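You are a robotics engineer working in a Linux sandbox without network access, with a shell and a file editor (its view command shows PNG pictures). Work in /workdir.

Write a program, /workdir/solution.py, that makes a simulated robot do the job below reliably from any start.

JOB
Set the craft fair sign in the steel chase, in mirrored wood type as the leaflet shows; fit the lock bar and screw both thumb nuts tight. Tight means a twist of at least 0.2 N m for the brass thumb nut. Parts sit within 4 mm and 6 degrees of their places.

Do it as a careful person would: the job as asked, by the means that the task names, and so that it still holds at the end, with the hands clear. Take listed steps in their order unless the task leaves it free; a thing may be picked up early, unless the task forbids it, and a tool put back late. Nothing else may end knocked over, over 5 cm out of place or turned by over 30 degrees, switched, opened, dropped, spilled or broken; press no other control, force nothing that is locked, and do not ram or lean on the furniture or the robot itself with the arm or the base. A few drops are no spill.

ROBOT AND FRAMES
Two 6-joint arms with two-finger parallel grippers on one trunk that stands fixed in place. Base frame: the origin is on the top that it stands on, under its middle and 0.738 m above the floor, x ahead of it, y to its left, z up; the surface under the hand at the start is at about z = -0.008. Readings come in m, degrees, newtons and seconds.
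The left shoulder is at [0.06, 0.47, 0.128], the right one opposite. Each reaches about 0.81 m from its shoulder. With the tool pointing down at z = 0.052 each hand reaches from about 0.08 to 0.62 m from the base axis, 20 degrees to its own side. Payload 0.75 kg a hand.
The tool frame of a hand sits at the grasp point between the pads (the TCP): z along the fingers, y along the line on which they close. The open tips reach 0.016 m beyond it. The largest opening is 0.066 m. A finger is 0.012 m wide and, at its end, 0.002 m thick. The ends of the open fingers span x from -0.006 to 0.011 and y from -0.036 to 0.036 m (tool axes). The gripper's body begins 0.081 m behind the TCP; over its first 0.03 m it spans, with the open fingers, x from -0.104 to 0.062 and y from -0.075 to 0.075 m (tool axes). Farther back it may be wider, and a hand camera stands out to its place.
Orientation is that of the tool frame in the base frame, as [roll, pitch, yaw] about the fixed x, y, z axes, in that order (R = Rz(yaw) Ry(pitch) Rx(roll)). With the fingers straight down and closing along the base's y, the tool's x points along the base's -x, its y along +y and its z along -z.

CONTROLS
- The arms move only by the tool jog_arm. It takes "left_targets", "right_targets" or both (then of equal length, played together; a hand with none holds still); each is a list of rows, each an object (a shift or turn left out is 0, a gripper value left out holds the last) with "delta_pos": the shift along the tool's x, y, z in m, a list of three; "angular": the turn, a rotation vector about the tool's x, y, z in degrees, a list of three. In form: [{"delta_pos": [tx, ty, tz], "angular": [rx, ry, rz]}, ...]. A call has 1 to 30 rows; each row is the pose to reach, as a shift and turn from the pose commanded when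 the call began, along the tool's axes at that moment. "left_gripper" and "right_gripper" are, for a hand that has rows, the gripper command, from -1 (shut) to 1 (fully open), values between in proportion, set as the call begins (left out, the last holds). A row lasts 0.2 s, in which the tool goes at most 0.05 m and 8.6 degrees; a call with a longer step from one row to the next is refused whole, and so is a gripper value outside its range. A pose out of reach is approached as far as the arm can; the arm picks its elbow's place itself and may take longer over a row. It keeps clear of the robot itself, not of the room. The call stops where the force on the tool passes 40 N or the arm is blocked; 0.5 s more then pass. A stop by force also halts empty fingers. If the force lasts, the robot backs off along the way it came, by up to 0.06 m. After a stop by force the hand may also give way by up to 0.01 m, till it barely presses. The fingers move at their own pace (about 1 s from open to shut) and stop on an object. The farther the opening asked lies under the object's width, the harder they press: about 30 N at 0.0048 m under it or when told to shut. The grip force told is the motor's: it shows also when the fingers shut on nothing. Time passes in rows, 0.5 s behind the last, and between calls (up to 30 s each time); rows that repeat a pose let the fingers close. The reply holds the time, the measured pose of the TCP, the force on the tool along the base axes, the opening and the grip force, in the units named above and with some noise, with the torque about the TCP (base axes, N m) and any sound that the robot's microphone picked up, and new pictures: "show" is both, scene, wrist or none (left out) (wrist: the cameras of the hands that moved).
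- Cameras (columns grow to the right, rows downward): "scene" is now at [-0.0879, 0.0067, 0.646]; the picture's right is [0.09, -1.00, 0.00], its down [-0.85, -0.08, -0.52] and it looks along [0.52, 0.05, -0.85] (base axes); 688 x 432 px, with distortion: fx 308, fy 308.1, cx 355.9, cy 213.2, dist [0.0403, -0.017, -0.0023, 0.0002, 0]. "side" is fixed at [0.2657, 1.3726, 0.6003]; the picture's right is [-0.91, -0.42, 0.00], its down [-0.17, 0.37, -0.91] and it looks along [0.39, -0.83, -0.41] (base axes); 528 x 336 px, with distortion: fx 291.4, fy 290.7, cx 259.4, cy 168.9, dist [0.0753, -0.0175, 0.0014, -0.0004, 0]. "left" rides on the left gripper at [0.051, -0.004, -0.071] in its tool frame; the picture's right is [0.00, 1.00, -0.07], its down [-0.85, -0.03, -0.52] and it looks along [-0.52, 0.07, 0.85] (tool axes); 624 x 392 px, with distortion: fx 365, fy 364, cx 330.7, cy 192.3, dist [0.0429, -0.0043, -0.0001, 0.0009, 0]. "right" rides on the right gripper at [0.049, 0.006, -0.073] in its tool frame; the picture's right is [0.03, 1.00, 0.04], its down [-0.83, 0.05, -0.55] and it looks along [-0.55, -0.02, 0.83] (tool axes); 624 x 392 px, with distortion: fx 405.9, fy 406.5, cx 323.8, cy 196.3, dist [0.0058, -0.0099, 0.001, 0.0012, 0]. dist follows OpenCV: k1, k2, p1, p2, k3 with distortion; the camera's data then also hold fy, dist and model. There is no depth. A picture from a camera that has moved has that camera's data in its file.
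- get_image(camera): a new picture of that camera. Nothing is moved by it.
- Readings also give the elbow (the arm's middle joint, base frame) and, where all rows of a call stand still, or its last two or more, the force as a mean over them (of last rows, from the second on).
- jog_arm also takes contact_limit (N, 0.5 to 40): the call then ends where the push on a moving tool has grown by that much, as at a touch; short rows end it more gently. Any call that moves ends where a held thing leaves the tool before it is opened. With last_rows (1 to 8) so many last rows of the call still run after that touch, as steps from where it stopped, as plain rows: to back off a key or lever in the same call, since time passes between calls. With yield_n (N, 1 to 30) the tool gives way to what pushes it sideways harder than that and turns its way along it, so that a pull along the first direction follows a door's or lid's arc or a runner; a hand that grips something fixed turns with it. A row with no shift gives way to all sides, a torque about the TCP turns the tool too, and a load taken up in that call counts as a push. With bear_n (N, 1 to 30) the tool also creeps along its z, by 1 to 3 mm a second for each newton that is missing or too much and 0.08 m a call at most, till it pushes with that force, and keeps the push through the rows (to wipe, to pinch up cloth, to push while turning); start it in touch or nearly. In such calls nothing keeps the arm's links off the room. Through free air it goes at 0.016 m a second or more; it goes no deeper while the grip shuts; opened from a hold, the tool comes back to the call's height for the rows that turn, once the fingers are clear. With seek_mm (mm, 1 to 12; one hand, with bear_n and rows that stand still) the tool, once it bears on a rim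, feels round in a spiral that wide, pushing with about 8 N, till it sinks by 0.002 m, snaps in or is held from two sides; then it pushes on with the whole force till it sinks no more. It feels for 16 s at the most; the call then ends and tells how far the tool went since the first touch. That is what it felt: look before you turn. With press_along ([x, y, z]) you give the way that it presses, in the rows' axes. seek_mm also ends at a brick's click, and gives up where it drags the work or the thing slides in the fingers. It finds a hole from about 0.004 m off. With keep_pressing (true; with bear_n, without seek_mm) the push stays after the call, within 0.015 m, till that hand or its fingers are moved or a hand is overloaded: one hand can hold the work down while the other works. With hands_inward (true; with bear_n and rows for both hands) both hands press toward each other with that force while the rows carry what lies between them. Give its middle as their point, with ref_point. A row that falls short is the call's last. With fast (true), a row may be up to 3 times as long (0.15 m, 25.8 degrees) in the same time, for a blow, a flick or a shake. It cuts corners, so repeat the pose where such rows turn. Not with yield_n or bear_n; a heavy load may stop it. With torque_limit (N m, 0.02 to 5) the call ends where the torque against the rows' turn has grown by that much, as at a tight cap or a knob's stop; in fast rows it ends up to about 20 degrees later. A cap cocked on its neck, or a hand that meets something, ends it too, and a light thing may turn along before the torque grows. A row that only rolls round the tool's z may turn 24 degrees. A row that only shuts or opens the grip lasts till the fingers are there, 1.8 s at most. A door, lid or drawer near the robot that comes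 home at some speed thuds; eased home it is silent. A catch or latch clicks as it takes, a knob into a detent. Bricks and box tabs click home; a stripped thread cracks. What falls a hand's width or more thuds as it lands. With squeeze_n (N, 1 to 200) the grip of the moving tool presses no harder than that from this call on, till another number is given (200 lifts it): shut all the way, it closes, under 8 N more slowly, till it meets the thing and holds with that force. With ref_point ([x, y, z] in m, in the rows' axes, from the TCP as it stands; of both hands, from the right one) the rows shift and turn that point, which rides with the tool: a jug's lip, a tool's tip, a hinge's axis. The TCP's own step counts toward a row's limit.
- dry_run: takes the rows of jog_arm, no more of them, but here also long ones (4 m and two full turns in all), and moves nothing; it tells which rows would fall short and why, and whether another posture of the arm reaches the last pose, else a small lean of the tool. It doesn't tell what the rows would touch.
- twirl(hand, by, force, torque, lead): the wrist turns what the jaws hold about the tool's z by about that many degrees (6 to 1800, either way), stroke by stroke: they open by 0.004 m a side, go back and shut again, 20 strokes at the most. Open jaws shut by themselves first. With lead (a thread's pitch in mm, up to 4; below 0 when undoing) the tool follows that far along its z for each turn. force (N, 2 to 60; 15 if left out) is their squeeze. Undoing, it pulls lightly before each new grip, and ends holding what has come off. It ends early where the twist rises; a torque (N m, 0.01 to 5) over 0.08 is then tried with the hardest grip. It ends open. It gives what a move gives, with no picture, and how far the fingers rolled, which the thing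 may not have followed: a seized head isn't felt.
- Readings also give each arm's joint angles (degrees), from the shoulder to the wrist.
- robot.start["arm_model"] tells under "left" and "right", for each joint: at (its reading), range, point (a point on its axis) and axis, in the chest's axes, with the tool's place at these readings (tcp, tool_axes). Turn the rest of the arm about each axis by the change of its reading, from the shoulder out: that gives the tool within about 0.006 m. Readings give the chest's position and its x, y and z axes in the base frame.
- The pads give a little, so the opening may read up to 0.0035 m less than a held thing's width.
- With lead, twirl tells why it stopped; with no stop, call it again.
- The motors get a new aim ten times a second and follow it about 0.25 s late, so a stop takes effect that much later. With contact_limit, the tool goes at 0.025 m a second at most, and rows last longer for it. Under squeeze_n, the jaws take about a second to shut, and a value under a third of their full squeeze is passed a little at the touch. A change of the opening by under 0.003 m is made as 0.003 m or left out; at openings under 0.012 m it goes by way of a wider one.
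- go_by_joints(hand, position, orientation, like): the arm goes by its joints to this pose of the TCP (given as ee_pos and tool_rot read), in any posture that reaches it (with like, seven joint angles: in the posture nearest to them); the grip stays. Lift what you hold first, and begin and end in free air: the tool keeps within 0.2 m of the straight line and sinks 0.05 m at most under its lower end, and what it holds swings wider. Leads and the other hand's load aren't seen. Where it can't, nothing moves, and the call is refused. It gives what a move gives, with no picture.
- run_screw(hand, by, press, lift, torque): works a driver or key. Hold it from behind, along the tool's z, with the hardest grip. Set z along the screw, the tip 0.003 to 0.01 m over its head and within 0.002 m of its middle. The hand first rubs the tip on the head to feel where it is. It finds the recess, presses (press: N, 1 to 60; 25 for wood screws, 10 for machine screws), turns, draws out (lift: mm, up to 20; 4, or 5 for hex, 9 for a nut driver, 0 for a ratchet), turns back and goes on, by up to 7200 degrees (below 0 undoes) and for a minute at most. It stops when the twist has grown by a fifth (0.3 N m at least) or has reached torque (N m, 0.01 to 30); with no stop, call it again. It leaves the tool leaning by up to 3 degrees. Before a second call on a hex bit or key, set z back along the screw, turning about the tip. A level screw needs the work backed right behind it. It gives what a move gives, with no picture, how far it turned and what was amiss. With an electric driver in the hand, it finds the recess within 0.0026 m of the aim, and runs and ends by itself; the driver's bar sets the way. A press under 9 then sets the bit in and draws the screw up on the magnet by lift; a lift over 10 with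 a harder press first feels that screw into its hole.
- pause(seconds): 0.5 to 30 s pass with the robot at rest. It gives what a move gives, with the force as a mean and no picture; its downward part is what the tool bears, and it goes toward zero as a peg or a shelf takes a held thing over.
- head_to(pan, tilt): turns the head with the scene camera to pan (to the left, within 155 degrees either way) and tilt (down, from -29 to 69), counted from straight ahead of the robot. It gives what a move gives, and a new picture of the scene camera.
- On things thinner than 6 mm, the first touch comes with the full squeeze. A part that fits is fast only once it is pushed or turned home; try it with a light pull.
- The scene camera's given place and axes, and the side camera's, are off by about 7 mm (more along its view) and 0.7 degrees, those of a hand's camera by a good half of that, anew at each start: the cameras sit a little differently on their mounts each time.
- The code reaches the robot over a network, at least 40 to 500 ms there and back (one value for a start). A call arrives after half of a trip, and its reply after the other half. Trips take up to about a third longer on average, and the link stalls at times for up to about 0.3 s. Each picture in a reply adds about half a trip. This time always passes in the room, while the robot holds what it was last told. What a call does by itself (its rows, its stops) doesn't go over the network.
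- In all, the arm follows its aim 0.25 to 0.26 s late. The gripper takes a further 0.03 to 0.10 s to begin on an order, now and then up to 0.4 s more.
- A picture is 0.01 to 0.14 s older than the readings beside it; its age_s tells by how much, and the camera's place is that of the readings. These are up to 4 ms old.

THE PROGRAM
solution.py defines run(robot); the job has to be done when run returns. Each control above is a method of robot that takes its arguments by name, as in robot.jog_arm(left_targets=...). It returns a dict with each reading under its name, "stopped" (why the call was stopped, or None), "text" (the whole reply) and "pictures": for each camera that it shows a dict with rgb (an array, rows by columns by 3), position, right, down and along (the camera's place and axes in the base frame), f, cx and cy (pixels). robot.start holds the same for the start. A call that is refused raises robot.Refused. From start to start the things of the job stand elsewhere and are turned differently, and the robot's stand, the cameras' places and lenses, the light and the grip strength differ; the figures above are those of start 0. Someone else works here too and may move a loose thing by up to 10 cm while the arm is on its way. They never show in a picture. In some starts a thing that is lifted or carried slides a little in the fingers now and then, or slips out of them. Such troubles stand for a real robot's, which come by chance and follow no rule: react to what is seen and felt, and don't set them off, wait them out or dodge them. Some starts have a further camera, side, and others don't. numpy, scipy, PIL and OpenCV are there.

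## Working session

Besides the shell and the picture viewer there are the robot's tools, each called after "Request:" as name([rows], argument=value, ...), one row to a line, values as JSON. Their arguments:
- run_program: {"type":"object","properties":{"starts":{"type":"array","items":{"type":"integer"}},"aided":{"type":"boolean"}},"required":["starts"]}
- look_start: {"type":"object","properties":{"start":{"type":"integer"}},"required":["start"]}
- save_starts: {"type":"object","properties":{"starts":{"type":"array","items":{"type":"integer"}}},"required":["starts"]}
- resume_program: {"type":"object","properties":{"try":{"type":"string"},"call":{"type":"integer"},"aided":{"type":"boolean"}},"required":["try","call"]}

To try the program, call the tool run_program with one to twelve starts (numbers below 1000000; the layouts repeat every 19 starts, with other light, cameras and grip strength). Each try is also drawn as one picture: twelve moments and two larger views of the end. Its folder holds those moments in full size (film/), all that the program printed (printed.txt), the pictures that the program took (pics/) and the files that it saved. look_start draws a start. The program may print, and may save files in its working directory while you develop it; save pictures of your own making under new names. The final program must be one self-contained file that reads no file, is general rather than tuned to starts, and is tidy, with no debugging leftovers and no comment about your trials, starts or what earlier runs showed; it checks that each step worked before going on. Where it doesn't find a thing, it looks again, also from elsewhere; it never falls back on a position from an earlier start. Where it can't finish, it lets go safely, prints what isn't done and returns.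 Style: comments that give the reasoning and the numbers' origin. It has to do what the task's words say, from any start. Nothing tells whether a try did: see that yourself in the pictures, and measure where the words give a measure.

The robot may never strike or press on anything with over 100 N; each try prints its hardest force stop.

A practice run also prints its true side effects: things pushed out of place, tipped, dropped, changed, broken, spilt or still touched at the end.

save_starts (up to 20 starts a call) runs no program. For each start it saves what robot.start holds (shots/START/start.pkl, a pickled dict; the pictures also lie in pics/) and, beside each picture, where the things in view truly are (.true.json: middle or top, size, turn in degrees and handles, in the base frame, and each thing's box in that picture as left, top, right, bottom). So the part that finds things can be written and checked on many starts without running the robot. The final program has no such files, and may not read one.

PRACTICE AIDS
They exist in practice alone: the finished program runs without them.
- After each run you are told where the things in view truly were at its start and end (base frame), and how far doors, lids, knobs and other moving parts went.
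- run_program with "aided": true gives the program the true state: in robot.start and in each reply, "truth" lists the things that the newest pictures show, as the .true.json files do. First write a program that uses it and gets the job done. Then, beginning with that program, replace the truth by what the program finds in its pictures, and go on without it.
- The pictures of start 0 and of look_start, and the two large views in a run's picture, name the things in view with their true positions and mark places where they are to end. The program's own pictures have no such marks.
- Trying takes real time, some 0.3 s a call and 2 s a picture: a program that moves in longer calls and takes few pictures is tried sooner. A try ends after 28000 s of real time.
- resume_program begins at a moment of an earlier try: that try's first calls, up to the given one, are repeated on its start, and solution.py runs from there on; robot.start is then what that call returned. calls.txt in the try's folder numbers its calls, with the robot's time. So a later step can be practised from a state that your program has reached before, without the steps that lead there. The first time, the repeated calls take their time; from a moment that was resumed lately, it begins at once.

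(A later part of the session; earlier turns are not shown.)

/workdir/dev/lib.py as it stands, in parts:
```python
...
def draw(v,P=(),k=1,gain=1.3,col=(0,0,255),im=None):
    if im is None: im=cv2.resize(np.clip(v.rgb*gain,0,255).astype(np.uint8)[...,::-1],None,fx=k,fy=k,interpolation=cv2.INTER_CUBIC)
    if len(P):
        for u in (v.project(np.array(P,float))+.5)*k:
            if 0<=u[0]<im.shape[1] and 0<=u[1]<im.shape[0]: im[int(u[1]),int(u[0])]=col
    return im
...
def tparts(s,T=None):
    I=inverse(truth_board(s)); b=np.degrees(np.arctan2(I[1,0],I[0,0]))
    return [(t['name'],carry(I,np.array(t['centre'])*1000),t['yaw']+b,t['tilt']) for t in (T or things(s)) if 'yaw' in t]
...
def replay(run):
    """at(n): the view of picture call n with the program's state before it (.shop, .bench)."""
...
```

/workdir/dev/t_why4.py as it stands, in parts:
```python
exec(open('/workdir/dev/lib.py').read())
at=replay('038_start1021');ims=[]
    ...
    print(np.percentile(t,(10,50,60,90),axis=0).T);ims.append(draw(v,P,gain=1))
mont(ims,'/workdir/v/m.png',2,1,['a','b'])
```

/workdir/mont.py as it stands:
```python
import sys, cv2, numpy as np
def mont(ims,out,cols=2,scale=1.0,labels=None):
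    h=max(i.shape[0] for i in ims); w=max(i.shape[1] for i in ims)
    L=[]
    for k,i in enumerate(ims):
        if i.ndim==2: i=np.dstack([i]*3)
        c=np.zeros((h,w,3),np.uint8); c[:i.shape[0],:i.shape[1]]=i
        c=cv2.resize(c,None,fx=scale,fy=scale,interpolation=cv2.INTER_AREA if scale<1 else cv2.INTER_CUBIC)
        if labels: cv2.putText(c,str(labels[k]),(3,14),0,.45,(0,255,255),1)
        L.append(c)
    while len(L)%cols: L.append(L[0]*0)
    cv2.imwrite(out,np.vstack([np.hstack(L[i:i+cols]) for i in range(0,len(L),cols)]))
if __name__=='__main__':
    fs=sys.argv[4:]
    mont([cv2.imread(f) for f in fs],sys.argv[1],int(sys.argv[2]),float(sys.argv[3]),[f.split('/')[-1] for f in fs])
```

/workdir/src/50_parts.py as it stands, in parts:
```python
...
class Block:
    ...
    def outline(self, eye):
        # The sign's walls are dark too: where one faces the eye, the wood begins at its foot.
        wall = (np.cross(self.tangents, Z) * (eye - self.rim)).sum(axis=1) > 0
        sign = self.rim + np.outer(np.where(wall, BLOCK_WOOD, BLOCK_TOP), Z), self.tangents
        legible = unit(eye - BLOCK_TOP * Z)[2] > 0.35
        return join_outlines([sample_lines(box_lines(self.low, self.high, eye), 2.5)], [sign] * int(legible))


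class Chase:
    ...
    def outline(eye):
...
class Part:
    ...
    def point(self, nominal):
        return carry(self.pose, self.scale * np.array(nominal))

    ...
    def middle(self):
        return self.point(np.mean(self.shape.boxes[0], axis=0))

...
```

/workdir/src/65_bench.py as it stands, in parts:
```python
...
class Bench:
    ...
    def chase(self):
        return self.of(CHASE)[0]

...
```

```bash
cd /workdir && python3 dev/jlog.py 039_start38000 56 75 | cut -c1-260; cat dev/lib.py; ls runs/039_start38000 runs/039_start38000/film; head -c 1500 runs/039_start38000/printed.txt
```

```text
56 r 1 dc [ 0.02 -1.27  1.22  0.01 -0.62] dq [-0.   -0.14  0.03 -0.04 -0.03] lead [ 0.    0.14 -0.03  0.04  0.03] dp [0.2 0.  1.2]
57 r 24 dc [-44.07 -73.65  73.88   0.18  -0.3 ] dq [-43.74 -74.12  73.59   0.05  -0.76] lead [-0.34 -0.31  0.27  0.17  0.49] dp [ -87.6 -408.   168.5]
58 l 24 dc [ 45.47  68.51 -63.     0.35  -5.96] dq [ 45.22  67.81 -61.3    0.14  -7.04] lead [ 0.14  1.35 -1.31  0.08  0.99] dp [  64.8 -420.2 -172.5]
59 l 1 dc [-0.14 -1.35  1.31 -0.08 -0.99] dq [-0.    0.12 -0.22  0.02  0.24] lead [ 0.   -0.12  0.22 -0.02 -0.24] dp [-0.1  0.1  0. ]
60 l 2 dc [-0.    0.12 -0.22  0.02  0.24] dq [-0.02 -0.04  0.35 -0.06 -0.24] lead [ 0.02  0.04 -0.35  0.06  0.24] dp [ 0.1  0.6 -1.5]
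61 l 13 dc [-0.62  3.6   4.25  0.18 -6.64] dq [-0.4   2.76  3.41 -0.06 -6.09] lead [-0.2   0.89  0.49  0.3  -0.31] dp [  5.7  -1.1 -44.8]
62 l 2 dc [ 0.2  -0.89 -0.49 -0.3   0.31] dq [-0.    0.    0.02  0.01  0.12] lead [ 0.   -0.   -0.02 -0.01 -0.12] dp [-0.3  0.4 -0.1]
63 l 9 dc [-0.   -2.36 -7.05  0.31  8.13] dq [-0.   -1.39 -7.01  0.25  8.09] lead [ 0.   -0.97 -0.05  0.04 -0.08] dp [-0.2 -1.2 50.2]
64 l 19 dc [-12.17 -43.2   72.04  -0.45 -27.57] dq [-11.96 -43.95  71.25  -0.47 -27.13] lead [-0.21 -0.81  0.7   0.07 -0.52] dp [-63.  227.8   1.4]
65 l 1 dc [ 0.21  0.81 -0.7  -0.07  0.52] dq [-0.02 -0.05  0.06  0.02 -0.16] lead [ 0.02  0.05 -0.06 -0.02  0.16] dp [ 0.2 -0.1  0. ]
66 l 5 dc [ 0.24  1.98  2.16  1.77 -3.25] dq [ 0.24  1.48  1.73  1.45 -2.93] lead [ 0.03  0.55  0.35  0.29 -0.16] dp [ -5.2  -3.  -16.8]
67 l 11 dc [-0.26  2.66  2.02  0.06 -4.71] dq [-0.04  1.65  1.63  0.25 -4.04] lead [-0.2   1.56  0.73  0.1  -0.83] dp [  1.1  -1.5 -17.1]
68 l 8 dc [ 0.2  -5.2  -3.83 -0.32  6.77] dq [ 0.05 -3.11 -2.65  0.01  5.56] lead [-0.05 -0.54 -0.42 -0.24  0.39] dp [-0.1 -0.8 30.6]
69 l 7 dc [ -8.37  10.98 -13.69   0.24   3.85] dq [ -8.34  10.08 -13.95   0.05   4.36] lead [-0.09  0.51 -0.15 -0.05 -0.13] dp [79.8  3.7 -0.6]
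70 l 14 dc [ 0.32  4.09  4.5   0.27 -8.26] dq [ 0.17  4.15  3.68  0.03 -7.77] lead [ 0.07  0.47  0.65  0.2  -0.62] dp [ -0.6  -0.7 -46.2]
71 l 2 dc [-0.07 -0.47 -0.65 -0.2   0.62] dq [ 0.03 -0.01  0.16 -0.04 -0.03] lead [-0.03  0.   -0.17  0.04  0.03] dp [-0.8  0.5 -0.7]
72 l 8 dc [-0.29 -4.9  -4.06 -0.32  8.2 ] dq [-0.21 -4.07 -4.12 -0.01  8.37] lead [-0.1  -0.84 -0.08 -0.27 -0.14] dp [ 1.1  0.6 47.7]
73 l 21 dc [ -4.77   7.29 -33.93   8.97  45.54] dq [ -4.79   5.78 -33.66   8.6   45.16] lead [-0.08  0.8  -0.31  0.1   0.24] dp [ -0.8   7.3 139. ]
74 l 1 dc [ 0.08 -0.8   0.31 -0.1  -0.24] dq [ 0.    0.   -0.   -0.03  0.02] lead [-0.   -0.    0.    0.03 -0.02] dp [0.  0.1 0. ]
75 l 21 dc [  6.12  -4.71  33.9  -10.28 -45.65] dq [  5.97  -5.55  33.51 -10.2  -45.44] lead [ 0.15  0.71  0.35 -0.05 -0.23] dp [   0.   -10.9 -140. ]
import glob,pickle,time,sys,os
sys.path.insert(0,'/workdir')
for _f in sorted(glob.glob('/workdir/src/*.py')): exec(compile(open(_f).read(),_f,'exec'))
from mont import mont
from lay import things
np.set_printoptions(precision=2,suppress=True,linewidth=200)
SIDES={'left':1,'right':-1}
def rpose(r,h): return frame(Rotation.from_euler('xyz',r[h+'_tool_rot'],degrees=True).as_matrix(),1000*np.array(r[h+'_ee_pos']))
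def truth_board(s):
    for k in (s%19,s%19+19,s%19+38):
        b=[t for t in things(k) if 'board' in t['name']]
        if b: b=b[0];return shift(*np.array([*b['centre'][:2],b['foot_top_z'][1]])*1000)@turn(Z,b['yaw']+90)
def oldviews(run,tags=('survey',)):
    st,log=pickle.load(open(f'/workdir/runs/{run}/log.pkl','rb')); out=[];L={}
    for h in SIDES:
        V=[]
        for l in log:
            if l['h']==h and l['r'].get('pictures') and h in l['r']['pictures'] and l['tag'] in set(tags)|{'survey'}:
                v=View(l['r']['pictures'][h],rpose(l['r'],h),1000*l['r'][h+'_width']);v.tag=l['tag'];v.h=h;v.truth=l['r'].get('truth',[]);V.append(v)
        L[h]=Locator(Linkage(SIDES[h])); assert L[h].calibrate([v for v in V if v.tag=='survey'])
        for v in V:
            if v.tag!='survey': v.ok=L[h].locate(v)
        out+=V
    return out,L
def sixfmt(d): return np.round(np.r_[d[:3],d[3:6]/DEGREE],2)
def draw(v,P=(),k=1,gain=1.3,col=(0,0,255),im=None):
    if im is None: im=cv2.resize(np.clip(v.rgb*gain,0,255).astype(np.uint8)[...,::-1],None,fx=k,fy=k,interpolation=cv2.INTER_CUBIC)
    if len(P):
        for u in (v.project(np.array(P,float))+.5)*k:
            if 0<=u[0]<im.shape[1] and 0<=u[1]<im.shape[0]: im[int(u[1]),int(u[0])]=col
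    return im
def crop(v,im,P,r,k=1):
    u=v.project(np.array(P,float))*k; return cv2.getRectSubPix(im,(2*r,2*r),(int(u[0])+.5,int(u[1])+.5))
OLD=[('005_start0',0),('005_start2',2),('005_start5',5),('008_start6',6),('008_start7',7),('008_start10',10),('008_start12',12),('008_start15',15),('008_start16',16)]
def yawof(p): return np.degrees(np.arctan2(p.pose[1,0],p.pose[0,0]))
def cached(run):
    f=f'/workdir/v/views_{run}.pkl'
    if not os.path.exists(f):
        V,L=oldviews(run,('tilted','oblique','close'))
        for v in V: v.__dict__.pop('tint',None)
        pickle.dump((V,L),open(f,'wb'))
    return pickle.load(open(f,'rb'))
def tparts(s,T=None):
    I=inverse(truth_board(s)); b=np.degrees(np.arctan2(I[1,0],I[0,0]))
    return [(t['name'],carry(I,np.array(t['centre'])*1000),t['yaw']+b,t['tilt']) for t in (T or things(s)) if 'yaw' in t]
def six(d): return sixfmt(d)
def note(*a):
    if NOTES: print(*('%.2f'%x if isinstance(x,float) else x for x in a))
NOTES=True
def records(run):
    out=[];f=open(glob.glob(f'/workdir/runs/{run}/rec.pkl')[0],'rb')
    while True:
        try: out.append(pickle.load(f))
        except (EOFError,pickle.UnpicklingError): return out
def decode(r): return {**r,'pictures':{k:{**p,'rgb':cv2.imdecode(p['rgb'],1)} for k,p in r['pictures'].items()}}
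class Halt(BaseException): pass
class Replay:
    class Refused(Exception): pass
    def __init__(s,R,stop): s.R=R;s.n=0;s.stop=stop;s.start=decode(R[0][2])
    def __getattr__(s,name):
        def f(**kw):
            s.n+=1
            if s.n>s.stop or s.n>=len(s.R): raise Halt
            n,k,r=s.R[s.n]
            if n!=name or set(k)!=set(kw): print('diverged at',s.n);raise Halt
            if isinstance(r,str): raise s.Refused(r)
            return decode(r)
        return f
_src=open('/workdir/dev/rec.py').read();exec(_src[_src.index('def restore'):_src.index('run=recorded(run)')])
def replay(run):
    """at(n): the view of picture call n with the program's state before it (.shop, .bench)."""
    d=glob.glob(f'/workdir/runs/{run}')[0];R=records(run)
    def snap(n): return next((r['snap'] for _,_,r in R[n:] if isinstance(r,dict) and r['snap'] and r['snap'][0]),None) or pickle.load(open(d+'/last.pkl','rb'))
    def shop_at(n,k=None):
        shop=Shop(Replay(R,0));shop.rig.reply=R[n][2];restore(shop,snap(k or n));return shop
    def at(n,h=None):
        r=decode(R[n][2]);h=h or list(r['pictures'])[0];i=h=='right';v=View(r['pictures'][h],rpose(r,h),1000*r[h+'_width'])
        v.shop=shop_at(n);v.bench=v.shop.bench;v.arm=v.shop.arms[i];v.ok=v.arm.locator.locate(v);v.tool=v.arm.pose;v.h=h;v.n=n;v.truth=r.get('truth',[]);return v
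    at.calls=[n for n,(_,_,r) in enumerate(R) if n and isinstance(r,dict) and r['pictures']];at.R=R;at.shop=shop_at;at.snap=snap
    return at
runs/039_start38000:
calls.txt
film
film.png
last.pkl
notes.txt
pics
printed.txt
rec.pkl
solution.py

runs/039_start38000/film:
00_0s.png
01_56s.png
02_159s.png
03_265s.png
04_419s.png
05_643s.png
06_993s.png
07_1224s.png
08_1508s.png
09_1859s.png
10_2412s.png
11_2867s.png
call limit
```

```bash
cd /workdir && cat src/72*
```

```text
# ------------------------------------------------------------------------------------------------
# Taking parts and putting them down
# ------------------------------------------------------------------------------------------------

# Tilted by more than this, the gripper's body would come down to the bench.
MOST_TILT = 38
# These get the hand past a neighbour or a joint's limit where it needn't turn a part over.
SMALL_TILTS = (0, 10, -10, 20, -20)


@dataclass(eq=False)
class Move:
    """A way to take a part: the tool's pose and the part's width there, and the part's pose to be.

    If that is in the chase, the chase is given too.
    """

    arm: Arm
    part: Part
    tool: np.ndarray
    width: float
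    target: np.ndarray = None
    chase: Part = None

    def __post_init__(self):
        # The part's pose in the tool frame: as planned at first, later as seen.
        self.grip = inverse(self.tool) @ self.part.pose
        self.seat = self.chase and inverse(self.chase.pose) @ self.target
        self.opening = self.width + 12

    def there(self, offset=0):
        """The tool's pose that holds the part at its target, or shifted from it."""
        return moved(self.target, offset) @ inverse(self.grip)

    @property
    def error(self):
        """How far the held part is from its target."""
        return gap(self.target, self.arm.pose @ self.grip)[:3]

    @property
    def holds(self):
        # The pads give by up to 3.5 mm.
        return -4.5 < self.arm.opening - self.width < 1.5

    def possible(self, bench, tool, ignore=()):
        poses = tool, above(tool), backed_off(tool)
        return all(bench.reachable(self.arm, pose, self.opening, [self.part, *ignore], 0.5) for pose in poses)

    def viewpoint(self, bench):
        """The pose for a close look. Some cameras sit so that the hand has to keep back to have all in view."""
        tool = backed_off(self.tool)
        _, down, along = carry(inverse(tool @ self.arm.locator.mount) @ self.tool, FINGERTIP)
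        # The pictures end at 0.47 or more above their middle, and a block takes up 0.15 of that.
        back = tool @ shift(max(0, -0.3 * along - down), 0, 0)
        return back if bench.reachable(self.arm, back, self.opening) else tool

    @property
    def cost(self):
        """Tilt is bad, and so are joints near their limits and, a little, a long way to the part."""
        joints = [self.arm.rough_joints(tool) for tool in (self.tool, self.there())]
        cramped = max(0, 12 - min(map(joint_room, joints)))
        return angle(self.tool[:3, 2], -Z) + cramped + abs(joints[0] - self.arm.joints).max() / 60


def above(tool, least=42):
    """Lifted to where a held part passes 10 mm or more over the type and the studs."""
    return moved(tool, max(least, 76 - tool[2, 3]) * Z)


def backed_off(tool):
    """As high as above, but drawn back along the fingers, so that the camera still sees their place."""
    return tool @ shift(0, 0, (above(tool)[2, 3] - tool[2, 3]) / tool[2, 2])


def tool_at(point, closing, tilt):
    """The tool with its fingertips at a point, as steep as the closing line allows, then tilted."""
    forward = unit(closing * closing[2] - Z)
    return frame(np.c_[np.cross(closing, forward), closing, forward], point) @ turn(Y, tilt) @ shift(*-FINGERTIP)


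def resting(part, axes, spot):
    """The part with these axes on the bench, its middle over a spot."""
    posed = replace(part, pose=frame(axes, 0))
    return replace(part, pose=frame(axes, spot - (*posed.middle[:2], posed.body()[:, 2].min())))


def toppled(part):
    """The part as it will lie on the board when it is let go."""
    axes = part.pose[:3, :3].T
    up = axes[2] if part.lean < part.shape.rights_itself else max((*axes, *-axes), key=lambda axis: axis[2])
    return resting(part, aligned(part.pose, up, Z)[:3, :3], part.middle * (1, 1, 0))


def free_spots(bench, part):
    spots = lattice(np.r_[30 - BOARD, 0], np.r_[BOARD - 30, 0], 15)
    return spots[np.min([other.distance(spots + 5 * Z) for other in bench.parts if other is not part], axis=0) > 40]


def lies_free(bench, part):
    body = part.body(20)
    return (abs(body[:, :2]) < BOARD).all() and all(other.distance(body).min() > 15 for other in bench.parts)


def rightings(bench, arms, part):
    """Ways to take a part, the easiest first, each with the axes at which to let go of it.

    A part that lies face down gets as far as its side. One that is hemmed in beside the board may
    have to be lifted onto the board as it lies.
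    """
    ways = []
    tilts = np.linspace(-MOST_TILT, MOST_TILT, 7)
    # The fingertips reach just past the part's middle, but in the chase they stay above the rail.
    depth = -3 if bench.chase.distance(part.middle) < 15 else 2
    for arm, (line, width), flip, tilt in itertools.product(arms, part.shape.grips, (1, -1), tilts):
        closing = flip * part.pose[:3, :3] @ line
        if abs(closing[2]) > 0.75:
            continue
        move = Move(arm, part, tool_at(part.middle, closing, tilt) @ shift(0, 0, depth), part.scale * width)
        if not move.possible(bench, move.tool):
            continue
        if part.lean > 60 and ground(part.middle) < 0:
            ways.append((1000 + abs(tilt), move, part.pose[:3, :3]))
        back, across = -move.tool[:3, 2], np.cross(closing, part.pose[:3, 2])
        for up in (across, -across) if part.lean > 120 else (part.pose[:3, 2],):
            short = max(0, angle(back, up) - MOST_TILT - 0.5)
            if short < part.shape.rights_itself:
                up = spin(unit(np.cross(up, back)) * short * DEGREE) @ up
                cost = max(angle(back, Z), angle(back, up)) + 2 * short + replace(move, target=part.pose).cost / 2
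                ways.append((cost, move, aligned(part.pose, up, Z)[:3, :3]))
    return [way[1:] for way in sorted(ways, key=lambda way: way[0])]


def staging_move(shop, part, goal, onward):
    """A way to put a part down face up on a free spot, from where onward has a move for it.

    That rights a part that leans or lies on its side, and hands one over to the other arm.
    """
    bench, spots = shop.bench, free_spots(shop.bench, part)
    fetcher = min(shop.arms, key=lambda arm: arm.stretch(goal))
    rest = copy.copy(bench)
    rest.strike(part)
    for move, axes in rightings(bench, shop.arms, part):
        # A good spot is near the way, and from 250 to 510 mm before the shoulders of both arms.
        costs = norm(spots - goal, axis=1) + 1.2 * norm(spots - part.middle, axis=1)
        costs += sum(np.maximum(abs(arm.stretch(spots) - 380) - 130, 0) ** 2 / 8 for arm in (move.arm, fetcher))
        for yaw, spot in itertools.product(sorted(range(-180, 180, 30), key=abs), spots[np.argsort(costs)[:48:3]]):
            lain = resting(part, spin(Z * yaw * DEGREE) @ axes, spot)
            move.target = lain.pose
            fits = lies_free(rest, lain) and move.possible(rest, move.there())
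            if fits and (lain.lean > 60 or onward(rest, toppled(lain))):
                return move
    raise Stuck(f"no hand can take the {part.shape.name} where it lies")


def look_closer(shop, part):
    """From afar, how a small part leans or lies can't be told for sure. Gives it as seen from close by."""
    if part.lean < 8 or part.shape is BAR:
        return part
    views = shop.look_round(part)
    shop.bench.strike(part)
    shop.bench.note_small_parts(views, shop.base)
    return next((other for other in shop.bench.of(part.shape) if norm(other.middle - part.middle) < 20), None)


def approach(shop, part, plan):
    """Brings a hand over a part and gives the move planned from a close look; None if it is gone."""
    move = plan()
    for attempt in range(4):
        arm, before = move.arm, copy.copy(part)
        note('move', part.shape.name, part.middle.round(), round(part.lean), arm.name, bool(move.chase), move.target[:3, 3].round(), 'tilt', round(angle(move.tool[:3, 2], -Z)), round(angle(move.there()[:3, 2], -Z)))  #DEV
        shop.travel(arm, move.viewpoint(shop.bench), FULL_OPENING)
        view = arm.look()
        if shop.bench.chase.distance(part.middle) < 20:
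            shop.bench.recheck_chase(view)
        if not shop.bench.recheck(part, view):
            note('  GONE')  #DEV
            shop.bench.misses.append(move.tool)
            return None
        if attempt and max(apart(before.pose, part.pose)) < 3:
            # Of two ways that are about as good, each may seem the better one from the other's place.
            move.tool = moved(move.tool, (part.middle - before.middle) * (1, 1, 0))
            return move
        move = plan()
        if move.arm is arm and max(apart(arm.pose, move.viewpoint(shop.bench))) < 16:
            return move
    return None


def take(shop, *moves):
    """Grips a part with one hand or both; False, with the hands lifted again, if that fails."""
    rig, arms = shop.rig, [move.arm for move in moves]
    rig.grip(arms, moves[0].opening)
    down = rig.glide({move.arm: [move.tool @ shift(0, 0, -18), move.tool] for move in moves})
    note('  down', *[six(gap(m.tool, m.arm.pose))[:3] for m in moves])  #DEV
    # A hand that stays some mm short has come down on something.
    if down and all(gap(move.tool, move.arm.pose)[2] < 4 for move in moves):
        rig.settle({move.arm: move.tool for move in moves}, 1.2, under=4)
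        rig.grip(arms, 0)
        note('  shut', *[f'{m.arm.opening - m.width:.1f} {six(gap(m.tool, m.arm.pose))[:3]} {rig.reply[m.arm.name + "_grasp_force"]}' for m in moves])  #DEV
        if all(move.holds for move in moves):
            shop.held = moves
            return True
    note('  MISSED')  #DEV
    shop.bench.misses += [move.tool for move in moves]
    let_go(shop, *moves)
    return False


def let_go(shop, *moves):
    shop.held = ()
    shop.rig.grip([move.arm for move in moves], max(move.opening for move in moves))
    shop.rig.glide({move.arm: [backed_off(move.arm.pose)] for move in moves}, 8)


def check_grip(shop, move):
    """Measures the part in the fingers, and the chase in the same picture; False if it isn't held."""
    if not move.holds:
        note('  SLIPPED OUT', move.arm.opening)  #DEV
        return False
    if move.part.shape is BAR:
        # Held by its middle it shows just two edges, which don't tell how far away it is.
        return True
    view = move.arm.look()
    held = seen_again(replace(move.part, pose=move.arm.pose @ move.grip), view)
    note('  held', held and six(gap(move.grip, inverse(move.arm.pose) @ held.pose)), held and held.support)  #DEV
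    if not held:
        # To put it on a free spot, the planned grip is good enough.
        return not move.chase
    move.part.pose, move.grip = held.pose, inverse(move.arm.pose) @ held.pose
    if move.chase:
        shop.bench.recheck_chase(view, move.part)
        move.target = move.chase.pose @ move.seat
    return True


def bring(shop, move):
    """Carries the gripped part to above its target; False if it got out of hand on the way."""
    shop.bench.strike(move.part)
    lifted = move.arm.glide(above(move.tool), pace=8) and move.holds
    return lifted and shop.travel(move.arm, above(move.there())) and check_grip(shop, move)


def slip_on(shop, moves, rise, depth):
    """Lowers each hand's hole by depth over its stud, whose top is rise above the move's target.

    The studs' chamfer takes up 1 mm. Under pressure the soft joints would jump by more than that,
    so a part that lands on a stud's top is lifted again for a new aim.
    """
    rig = shop.rig
    for attempt in range(12):
        rig.glide({move.arm: [move.there((rise + 3.5) * Z)] for move in moves}, 4)
        if not all(check_grip(shop, move) for move in moves):
            return False
        # From the fourth try on the aim spirals outward, in case the pictures mislead.
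        aside = 0.4 * np.sqrt(max(0, attempt - 2)) * turn(Z, 137 * attempt)[:3, 0]
        rig.settle({move.arm: move.there(aside + (rise + 2) * Z) for move in moves}, 0.45)
        note('  over stud', *[m.error - rise * Z for m in moves])  #DEV
        rig.glide({move.arm: [moved(move.arm.pose, aside + (rise - depth) * Z - move.error)] for move in moves}, 2)
        note('  on stud', *[m.error - rise * Z for m in moves])  #DEV
        # A part that was pushed up in the fingers would pass for one that sank.
        if not all(check_grip(shop, move) for move in moves if move.error[2] < rise - 2.3):
            return False
        moves = [move for move in moves if move.error[2] > rise - 2.3 or norm(move.error[:2]) > 3]
        if not moves:
            return True
    return False


def release(shop, move):
    """Lets go of a part at its target and looks where it has come to lie; gives the picture.

    The bar and a block whose sign wasn't read take more than one picture, so they are sought anew.
    """
    let_go(shop, move)
    part, view = move.part, move.arm.look()
    part.pose = move.target
    if move.chase:
        shop.bench.recheck_chase(view, part)
    else:
        part.pose = toppled(part).pose
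    if not part.unread and part.shape is not BAR:
        shop.bench.recheck(part, view)
    note('  placed', part in shop.bench.parts, six(gap(move.target, part.pose)))  #DEV
    return view


def stage(shop, move):
    if take(shop, move) and bring(shop, move):
        # A leaning part has to touch the board, or it slides off the lower finger and tips the wrong way.
        move.arm.glide(move.there(-2 * Z), pace=4)
        release(shop, move)


def fetch(shop, part, goal, direct):
    """Grips a part for the move that direct gives for it, and gives that move.

    If there is none, the part is put down where there will be one, and None is given.
    """
    move = approach(shop, part, lambda: direct(shop.bench, part) or staging_move(shop, part, goal, direct))
    if move and not move.chase:
        stage(shop, move)
    return move if move and move.chase and take(shop, move) else None


def set_down_poses(bench, move):
    """The tool's poses that hold a part, turned as it is, just over a free spot; the nearest first."""
    spots, hand = free_spots(bench, move.part), move.arm.pose
    for height, spot in itertools.product((2, 6, 12), spots[np.argsort(norm(spots - hand[:3, 3], axis=1))[:120]]):
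        lain = resting(move.part, (hand @ move.grip)[:3, :3], spot + height * Z)
        if lies_free(bench, lain) and move.possible(bench, lain.pose @ inverse(move.grip)):
            yield lain.pose @ inverse(move.grip)


def put_away(shop):
    """Frees the hands after a move that failed. What is still in them is let go just over the bench."""
    moves, bench = shop.held, shop.bench
    if not moves:
        return
    note('  PUT AWAY', [m.arm.opening for m in moves])  #DEV
    for move in moves:
        bench.strike(move.part)
    if moves[0].part.shape is NUT and norm(moves[0].error) < 3:
        # Its thread may have taken, and would lift the chase.
        let_go(shop, *moves)
        return
    shop.rig.glide({move.arm: [above(move.arm.pose, 0)] for move in moves})
    if all(move.arm.opening < 6 for move in moves):
        shop.held = ()
        return
    if len(moves) == 2:
        shop.rig.glide({move.arm: [above(move.tool), moved(move.tool, 2 * Z)] for move in moves})
    else:
        tool = next(set_down_poses(bench, moves[0]), moves[0].tool)
        shop.travel(moves[0].arm, above(tool))
        moves[0].arm.glide(tool, pace=4)
    let_go(shop, *moves)
```

```bash
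cd /workdir && cat src/60* src/65*
```

```text
# ------------------------------------------------------------------------------------------------
# Moving the arms
# ------------------------------------------------------------------------------------------------

FULL_OPENING = 66
FINGERTIP = np.array([PAD_MIDDLE, 0, TIP])
TOOL_DOWN = turn(Y, 180)


class Stuck(Exception):
    """The job can't go on; the message tells what isn't done."""


class Rig:
    """The robot and its newest readings. Its moves are for one arm or for both together."""

    def __init__(self, robot):
        self.robot, self.reply = robot, robot.start
        self.arms = [Arm(self, "left", 1), Arm(self, "right", -1)]

    def call(self, control, **arguments):
        self.reply = getattr(self.robot, control)(**arguments)
        return self.reply

    def jog(self, commands, opening=None, **options):
        """Plays each arm's commanded poses; False if the robot stopped short."""
        count = max(map(len, commands.values()))
        for first in range(0, count, 30):
            arguments = {}
            for arm, poses in commands.items():
                poses = (poses + count * poses[-1:])[first:min(first + 30, count)]
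                steps = [gap(np.eye(4), inverse(arm.command) @ pose) for pose in poses]
                arguments[f"{arm.name}_targets"] = [
                    {"delta_pos": (step[:3] / 1000).tolist(), "angular": (step[3:] / DEGREE).tolist()}
                    for step in steps]
                if opening is not None:
                    arguments[f"{arm.name}_gripper"] = float(2 * opening / FULL_OPENING - 1)
                arm.command = poses[-1]
            reply = self.call("jog_arm", **arguments, **options)
            if reply["stopped"] or "out of reach" in reply["text"]:
                for arm in self.arms if reply["stopped"] else commands:
                    arm.lose_command()
                return False
        return True

    def grip(self, arms, opening):
        """Sets the fingers and waits for them: at times they begin only when the call is over."""
        for _ in range(4):
            self.jog({arm: 2 * arm.at_rest() for arm in arms}, opening)
            if all(abs(arm.opening - opening) < 3 if opening else arm.squeezes for arm in arms):
                break

    def glide(self, routes, pace=6, **options):
        """Moves each hand along straight lines through its true poses, at about so many mm a row."""
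        routes = {arm: [arm.reading, *map(arm.locator.reading_for, poses)] for arm, poses in routes.items()}
        paths = {arm: [] for arm in routes}
        for legs in zip(*map(itertools.pairwise, routes.values())):
            shares = eased(3 + max(max(np.multiply(apart(*leg), (1, 3))) for leg in legs) / pace)
            for arm, (start, end) in zip(routes, legs):
                paths[arm] += [arm.linkage.joints(nudge(start, share * gap(start, end))) for share in shares]
        return self.jog({arm: arm.commands(path) for arm, path in paths.items()}, **options)

    def settle(self, targets, level, over=1.2, under=1.2):
        """Brings the fingertips to within so many mm beside, over and under their places at the targets."""
        for _ in range(5):
            goals = {arm: arm.correction(target, level, over, under) for arm, target in targets.items()}
            commands = {arm: arm.commands([arm.joints_for(goal)]) for arm, goal in goals.items() if goal is not None}
            if not commands or not self.jog(commands):
                break


def eased(count):
    """Shares of a way for so many rows, with a soft start and end."""
    time = np.arange(1, int(count) + 1) / int(count)
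    return time**2 * (3 - 2 * time)


class Arm:
    """Moves a hand to true poses. Rows count from the commanded pose, so that is kept track of."""

    def __init__(self, rig, name, side):
        self.rig, self.name, self.side = rig, name, side
        self.linkage = Linkage(side)
        self.locator = Locator(self.linkage)
        self.command, self.in_step = self.reading, False

    @property
    def reading(self):
        axes = Rotation.from_euler("xyz", self.rig.reply[f"{self.name}_tool_rot"], degrees=True).as_matrix()
        return frame(axes, 1000 * np.array(self.rig.reply[f"{self.name}_ee_pos"]))

    @property
    def joints(self):
        return self.linkage.joints(self.reading)

    @property
    def pose(self):
        return self.locator.true_pose(self.reading)

    @property
    def opening(self):
        return 1000 * self.rig.reply[f"{self.name}_width"]

    @property
    def squeezes(self):
        # The full grip is about 30 N.
        return self.rig.reply[f"{self.name}_grasp_force"] > 18

    def joints_for(self, pose):
        return self.linkage.joints(self.locator.reading_for(pose))

    def rough_joints(self, pose):
        """Good to some degrees, which the joint limits allow for, and quick enough for planning."""
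        return self.linkage.joints(inverse(self.locator.base) @ pose)

    def stretch(self, points):
        return norm((points - carry(self.locator.base, self.linkage.shoulder))[..., :2], axis=-1)

    def lose_command(self):
        """After a stop both arms are commanded to where they are; after a row out of reach, roughly so."""
        self.command, self.in_step = self.reading, False

    def regain_command(self):
        """A move by joints sets the command outright. It needs free air."""
        if not self.in_step:
            turned = Rotation.from_matrix(self.command[:3, :3]).as_euler("xyz", degrees=True)
            with contextlib.suppress(self.rig.robot.Refused):
                self.rig.call("go_by_joints", hand=self.name, position=(self.command[:3, 3] / 1000).tolist(),
                              orientation=turned.tolist(), like=np.insert(self.joints, 2, 0).tolist())
                self.in_step = True

    def commands(self, path):
        """The commanded poses that take the joints along a path, ahead of it by sag and friction."""
        at, poses = self.joints, [self.command]
        aim = at - self.linkage.friction(at)[0]
        for goal in path:
            sag, trail = self.linkage.friction(goal)
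            way = np.sign(goal - at) * (abs(goal - at) > 0.05)
            lead = goal - sag + way * trail
            if len(path) == 1:
                # A correction: a joint that stuck short needs its command moved on in any case.
                lead = way * np.maximum(way * lead, way * (self.linkage.joints(self.command) + goal - at))
            aim, at = np.where(way, lead, aim), np.where(way, goal, at)
            last, step = poses[-1], gap(poses[-1], self.linkage.tool(aim))
            rows = int(max(norm(step[:3]) / 48, norm(step[3:]) / DEGREE / 8.3)) + 1
            poses += [nudge(last, step * (row + 1) / rows) for row in range(rows)]
        return poses[1:]

    def at_rest(self):
        """The command that just bears the arm's weight. A joint left straining at its friction creeps."""
        return self.commands([self.joints])

    def swing(self, goal, outward=0, upward=0):
        """The joints' path to a goal, even in reach and height but for a bulge of so many mm."""
        start, shoulder = self.joints, self.linkage.shoulder
        ends = np.array([self.linkage.tool(joints)[:3, 3] - shoulder for joints in (start, goal)])
        length = norm(ends[1] - ends[0]) + 2 * (outward + upward)
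        path = []
        for share in eased(4 + max(length / 22, abs(goal - start).max() / 5, (ends[0] - ends[1])[2] / 12)):
            pose, bulge = self.linkage.tool(start + share * (goal - start)), np.sin(np.pi * share)
            reach = np.interp(share, (0, 1), norm(ends[:, :2], axis=1)) + bulge * outward
            height = np.interp(share, (0, 1), ends[:, 2]) + bulge * upward
            pose[:3, 3] = shoulder + reach * unit((pose[:3, 3] - shoulder) * (1, 1, 0)) + height * Z
            path.append(self.linkage.joints(pose))
        return path

    def correction(self, target, level, over, under):
        """The pose to aim at so that the fingertips get to their place; None if they are there.

        The joints stick and slip by a fifth of a degree, which is 2 mm from the shoulder but a
        third of that from the wrist. So the wrist takes up what is left.
        """
        pose = self.pose
        tip, wrist = carry(pose, FINGERTIP), carry(pose, -HAND * Z)
        error = carry(target, FINGERTIP) - tip
        if not -over < error[2] < under:
            return target
        target, error = moved(target, -error[2] * Z), error * (1, 1, 0)
        twist = gap(pose, target)[3:] @ pose[:3, 2] / DEGREE
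        if norm(error) < level and abs(twist) < 1:
            return None
        if norm(error) > 3.5:
            return target
        return aligned(pose @ shift(0, 0, -HAND), tip - wrist, tip + error - wrist) @ shift(0, 0, HAND) @ turn(Z, twist)

    def follow(self, path, **options):
        return self.rig.jog({self: self.commands(path)}, **options)

    def glide(self, *targets, **options):
        return self.rig.glide({self: targets}, **options)

    def picture(self):
        self.rig.jog({self: self.at_rest()}, show="wrist")
        return View(self.rig.reply["pictures"][self.name], self.reading, self.opening)

    def look(self):
        view = self.picture()
        self.locator.locate(view)
        return view
# ------------------------------------------------------------------------------------------------
# What lies where, and where there is room for a hand
# ------------------------------------------------------------------------------------------------


@functools.cache
def hand_points(opening):
    """Points on a hand in its tool frame, and the distance that each should keep from things."""
    fingers = []
    for depth in (0, 4, 8, 14, 22, 32, 45, 60):
        back, out = depth * INNER_EDGE, depth * OUTER_EDGE
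        finger = lattice((PAD_X[0] + back[0], opening / 2, TIP - depth),
                         (PAD_X[1] + out[0], opening / 2 + TIP_THICKNESS + out[1], TIP - depth), 4 + depth / 5)
        fingers += [finger, finger * (1, -1, 1)]
    # The gripper's body as the robot's description gives it, the camera and the wrist.
    bulk = [lattice((-104, -75, -111), (62, 75, -81), 30), lattice((35, -22, -80), (68, 22, -64), 22),
            lattice((-35, -35, -230), (35, 35, -140), 45)]
    points = np.vstack(fingers + bulk)
    return points, np.clip(0.08 * (TIP - points[:, 2]), 0, 8)


def surroundings(points, base):
    """How far points are from all that isn't a part, given the pose of the robot's base frame."""
    far = 2000
    robot = carry(inverse(base), points)
    pole = norm(robot[:, :2], axis=1)
    mirrored = np.c_[robot[:, 0] - 60, abs(robot[:, 1]) - 470, robot[:, 2]]
    waist = norm(mirrored[:, :2], axis=1)
    return np.min([
        points[:, 2] - TABLE,
        box_distance(points, np.r_[-BOARD, -far], np.r_[BOARD, 0]),
        # The leaflet stands 15 mm or more behind the board and leans back by 33 degrees.
        np.maximum(0.85 * (BOARD[0] + 15 - points[:, 0]) + 0.52 * (points[:, 2] - TABLE), abs(points[:, 1]) - 300),
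        # Other people's things, up to 100 mm high, may lie beyond the board's right end.
        np.maximum(0.8 * (points[:, 1] + BOARD[1] + 50) + 0.6 * (points[:, 2] - TABLE), points[:, 2] - 90),
        # The head's pole and its foot; each arm's plate, foot and shoulder. These are as large as
        # dry_run shows that the robot keeps clear of them.
        pole - 40, np.maximum(pole - 62, robot[:, 2] - 70),
        box_distance(mirrored, np.array([-far, -106, -far]), np.array([112, 106, 6])),
        np.maximum(waist - 113, robot[:, 2] - 88), np.maximum(waist - 55, robot[:, 2] - 200)], axis=0)


def slot(index):
    """A block's place in the chase's frame, with the line packed against its first end."""
    along = SLOT_END - sum(BLOCK_WIDTHS[sign] for sign in LINE[:index]) - BLOCK_WIDTHS[LINE[index]] / 2
    return np.array([RAIL_FACE - BLOCK_LENGTH / 2, along, PLATE_TOP])


class Bench:
    """The parts where they were last seen."""

    def __init__(self):
        self.parts = []
        # The tool's poses for which a grip, or the close look before it, has failed.
        self.misses = []

    def of(self, *shapes):
        return [part for part in self.parts if part.shape in shapes]

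    @property
    def blocks(self):
        return self.of(*BLOCKS.values())

    @property
    def chase(self):
        return self.of(CHASE)[0]

    @property
    def scale(self):
        return self.chase.scale

    def in_chase(self, nominal):
        """The pose at a place of the chase, with the chase's axes."""
        return frame(self.chase.pose[:3, :3], self.chase.point(nominal))

    def place(self, index):
        """The pose of a block in the line: its top points to the rail."""
        return self.in_chase(slot(index)) @ turn(Z, -90)

    def off_place(self, block, index):
        """How far a block is from a place in the line: mm along the chase's axes, and degrees."""
        place = self.place(index)
        degrees = min(apart(place @ turn(Z, way), block.pose)[1] for way in block.shape.ways)
        return np.r_[gap(place, block.pose)[:3] @ self.chase.pose[:3, :3], degrees]

    def block_in(self, index):
        """The block that stands in a place of the line, if the right one does, near enough to be pushed home."""
        blocks = self.of(BLOCKS[LINE[index]])
        return next((block for block in blocks if (abs(self.off_place(block, index)) < (6, 6, 2, 10)).all()), None)

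    @property
    def line(self):
        return [self.block_in(index) for index in range(len(LINE))]

    def stud_top(self, side):
        return self.chase.point((STUD_X, side * STUD_Y, STUD_TOP))

    def sits_on(self, nut, side):
        offset = nut.pose[:3, 3] - self.stud_top(side)
        return nut.shape is NUT and norm(offset[:2]) < 4 and offset[2] < -1.5

    def nut_on(self, side):
        return next((part for part in self.parts if self.sits_on(part, side)), None)

    def distance(self, points, base, ignore=()):
        near = [part for part in self.parts if part not in ignore and part.distance(points[0]) < 220]
        return np.min([surroundings(points, base), *(part.distance(points) for part in near)], axis=0)

    def room(self, arm, tool, opening, ignore=()):
        """How many mm a hand has to spare at a pose."""
        points, margins = hand_points(round(opening))
        return (self.distance(carry(tool, points), arm.locator.base, ignore) - margins).min()

    def reachable(self, arm, tool, opening, ignore=(), room=0):
        """Whether a hand can get to a pose. Where it has failed twice, something unseen is in the way."""
        return (joint_room(arm.rough_joints(tool)) > 0 and self.room(arm, tool, opening, ignore) > room
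                and sum(max(apart(tool, missed)) < 6 for missed in self.misses) < 2)

    def note(self, part):
        """Takes a part in, in place of what was thought to lie on its spot."""
        self.parts = [other for other in self.parts if other.shape is CHASE or part.distance(other.middle) > 0] + [part]

    def strike(self, part):
        self.parts = [other for other in self.parts if other is not part]

    def note_in_line(self, index, views):
        """Takes in the right block as standing in its place of the line, if a picture shows that."""
        guess = self.block_in(index) or Part(BLOCKS[LINE[index]], self.place(index), self.scale)
        for view in sorted(views, key=lambda view: norm(view.eye - guess.middle)):
            if found := readings(guess, [view]) and seen_in_line(guess, view):
                self.note(replace(found, packed=False))
                return True
        return False

    def note_small_parts(self, views, base):
        """Takes in the blocks and nuts that pictures show, and strikes blocks that they show to be gone.

        What has been fitted is known from closer looks, so it is left as it is.
        """
        for index, block in enumerate(self.line):
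            if not block:
                self.note_in_line(index, views)
        fitted = list(filter(None, [*self.line, self.nut_on(1), self.nut_on(-1)]))
        for block in self.blocks:
            scores = readings(block, views)
            if block not in fitted and scores and scores[-1] < 0.4:
                self.strike(block)
        for part in find_nuts(views, self.scale) + find_blocks(views, self.scale):
            if surroundings(part.middle[None], base) > 0 and all(other.distance(part.middle) > 0 for other in fitted):
                self.note(part)
        # Shade on yellow wood can pass for a nut on its rim. There are but two, so the likeliest are kept.
        for nut in sorted(self.of(NUT), key=lambda nut: (nut.lean < 8, nut.support))[:-2]:
            self.strike(nut)

        def vacant(spot):
            return self.distance(np.array([spot + 15 * Z]), base) > 4

        for sign, shape in BLOCKS.items():
            if len(views) > 1 and len(self.of(shape)) < LINE.count(sign):
                self.parts += filter(None, [find_unread(views, shape, self.scale, vacant)])

    def recheck(self, part, view):
        """Measures a part anew in a close picture. If it isn't where it was, it is struck."""
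        found = None
        if isinstance(part.shape, Block) and part.lean < 8 and self.chase.distance(part.pose[:3, 3]) < 3:
            found = seen_in_line(part, view)
        for side in (1, -1):
            if self.sits_on(part, side):
                found = seen_on_stud(part, self.stud_top(side), view)
        if not found:
            reach = norm(part.middle - view.eye)
            view = without(view, [block for block in self.blocks if norm(block.middle - view.eye) < reach], 0)
            found = seen_again(part, view)
            found = found and levelled(found, view)
        self.strike(part)
        if found:
            part.pose = found.pose
            self.note(part)
        return bool(found)

    def move_chase(self, pose):
        """Gives the chase a new pose. What stands in it goes along; all these parts are returned."""
        change = pose @ inverse(self.chase.pose)
        inside = [part for part in self.parts if self.chase.distance(part.pose[:3, 3]) < 3]
        for part in inside:
            part.pose = change @ part.pose
        return inside

    def fit_chase(self, views, *limits, held=()):
        others = [part for part in (*self.parts, *held) if part is not self.chase]
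        views = [without(view, others, 2) for view in views]
        return fit(self.chase, views, *limits), sum(len(self.chase.outline(view)[0]) for view in views)

    def recheck_chase(self, view, *held):
        """Measures the chase anew in a close picture. Its edges may be faint, so only a small shift is believed."""
        found, points = self.fit_chase([view], (1.5, 1.5, 0, 0, 0, 0.2, 0), held=held)
        note('  chase', six(gap(self.chase.pose, found.pose))[[0, 1, 5]], found.support, points)  #DEV
        if found.support > 0.6:
            self.move_chase(found.pose)
        elif found.support < 0.25 and points > 50:
            raise Stuck("the chase is not where it was seen")

    def refind_chase(self, views):
        """Measures the chase anew in pictures of its whole length, as it may have been pushed."""
        found = best(self.fit_chase(views, LYING, reaches)[0] for reaches in ((3, 2, 1, 0.7), (10, 7, 4, 2, 1, 0.7)))
        note('  whole chase', six(gap(self.chase.pose, found.pose))[[0, 1, 5]], found.support)  #DEV
        if found.support < 0.4:
            raise Stuck("the chase is not where it was seen")
        self.move_chase(found.pose)


def without(view, parts, margin):
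    """The view with some parts, and a margin in mm round them, taken out of its free area."""
    view = copy.copy(view)
    view.free = view.free.copy()
    for part in parts:
        low, high = part.shape.boxes[0]
        points = part.point(lattice(low - margin, high + margin, 40))
        points = points[(points - view.eye) @ view.camera[:3, 2] > 20]
        if len(points):
            cv2.fillConvexPoly(view.free, cv2.convexHull(view.project(points).astype(np.int32)), 0)
    return view
```

```bash
cd /workdir && cat > /tmp/a.py <<'E'
exec(open('/workdir/dev/lib.py').read())
at=replay('039_start38000')
print(at.calls[:50])
ims=[];L=[]
for n in (65,74,82):
    v=at(n); b=v.bench
    P=b.chase.outline(v)[0]
    im=draw(v,b.chase.point(P) if False else P,k=2)
    ims.append(im);L.append(str(n))
    print(n,[(p.shape.name,p.middle.round()) for p in b.parts])
    print(b.chase.pose, b.scale)
mont(ims,'/workdir/v/m.png',2,0.8,L)
for t in tparts(38000%19): print(t)
E
python3 /tmp/a.py; cat runs/039_start38000/calls.txt | sed -n 66,69p | cut -c1-400
```

```text
[3, 4, 6, 8, 10, 12, 15, 17, 19, 21, 23, 25, 27, 29, 32, 34, 36, 38, 40, 42, 44, 46, 52, 56, 59, 65, 74, 76, 82, 91, 93, 99, 108, 110, 116, 125, 127, 134, 143, 145, 151, 160, 162, 168, 177, 179, 185, 194, 196, 198]
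65 [('chase', array([-48.,  39.,   4.])), ('lock bar', array([-135.,    0.,    6.])), ('thumb nut', array([102., 194.,   7.])), ('thumb nut', array([ 108., -134.,    7.])), ('letter C', array([-73., 324.,  11.])), ('letter A', array([-101.,  244.,   11.])), ('letter I', array([-133.,  363.,   11.])), ('letter F', array([-73., 403.,  11.])), ('letter T', array([110., 248.,  11.])), ('letter R', array([ -78., -363.,   11.])), ('letter F', array([ -20., -321.,   11.])), ('flower', array([-193., -343.,   -1.])), ('letter A', array([ -29., -382.,   11.]))]
[[  1.     0.04  -0.   -47.6 ]
 [ -0.04   1.     0.    38.72]
 [  0.    -0.     1.    -0.  ]
 [  0.     0.     0.     1.  ]] 0.9875088313530136
74 [('chase', array([-48.,  39.,   4.])), ('lock bar', array([-135.,    0.,    6.])), ('thumb nut', array([102., 194.,   7.])), ('thumb nut', array([ 108., -134.,    7.])), ('letter C', array([-73., 324.,  11.])), ('letter A', array([-101.,  244.,   11.])), ('letter I', array([-133.,  363.,   11.])), ('letter F', array([-73., 403.,  11.])), ('letter T', array([110., 248.,  11.])), ('letter R', array([ -78., -363.,   11.])), ('letter F', array([ -20., -321.,   11.])), ('flower', array([-193., -343.,   -1.])), ('letter A', array([ -29., -382.,   11.]))]
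[[  1.     0.04  -0.   -47.55]
 [ -0.04   1.     0.    38.71]
 [  0.    -0.     1.    -0.  ]
 [  0.     0.     0.     1.  ]] 0.9875088313530136
82 [('chase', array([-48.,  39.,   4.])), ('lock bar', array([-135.,    0.,    6.])), ('thumb nut', array([ 108., -134.,    7.])), ('letter C', array([-73., 324.,  11.])), ('letter A', array([-101.,  244.,   11.])), ('letter I', array([-133.,  363.,   11.])), ('letter F', array([-73., 403.,  11.])), ('letter R', array([ -78., -363.,   11.])), ('letter F', array([ -20., -321.,   11.])), ('flower', array([-193., -343.,   -1.])), ('letter A', array([ -29., -382.,   11.])), ('thumb nut', array([102., 194.,   7.])), ('letter T', array([110., 248.,  11.]))]
[[  1.     0.04  -0.   -47.55]
 [ -0.04   1.     0.    38.71]
 [  0.    -0.     1.    -0.  ]
 [  0.     0.     0.     1.  ]] 0.9875088313530136
('steel type chase', array([-47.51,  27.55,  15.  ]), np.float64(-92.0), 0)
('letter r block', array([ -78.08, -363.58,   10.  ]), np.float64(-108.0), 0)
('letter i block', array([-131.21,  363.63,   10.  ]), np.float64(153.0), 0)
('letter a block', array([-99.86, 243.11,  10.  ]), np.float64(116.0), 0)
('letter f block', array([-71.18, 402.83,  10.  ]), np.float64(-121.0), 0)
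('flower block', array([-194.33, -342.64,   -2.  ]), np.float64(-176.0), 0)
('letter t block', array([111.16, 248.16,  10.  ]), np.float64(-146.0), 0)
('letter f block', array([ -20.2, -321.5,   10. ]), np.float64(7.0), 0)
('letter a block', array([ -29.05, -382.04,   10.  ]), np.float64(166.0), 0)
('letter r block', array([-169.35, -246.2 ,   10.  ]), np.float64(178.0), 0)
('letter c block', array([-71.04, 323.73,  10.  ]), np.float64(124.0), 0)
('lock bar', array([-134.18,   -0.02,    5.  ]), np.float64(91.0), 0)
('brass thumb nut', array([103.01, 193.66,   7.  ]), np.float64(-45.0), 0)
('brass thumb nut', array([ 108.19, -134.52,    7.  ]), np.float64(69.0), 0)
('blue work board', array([-0.,  0., -6.]), np.float64(-90.0), 0)
('typesetting leaflet', array([311.73,  32.36, 120.  ]), np.float64(-90.0), 0)
66 194.1 s jog_arm
67 197.2 s jog_arm
68 199.6 s jog_arm
69 201.9 s jog_arm
```

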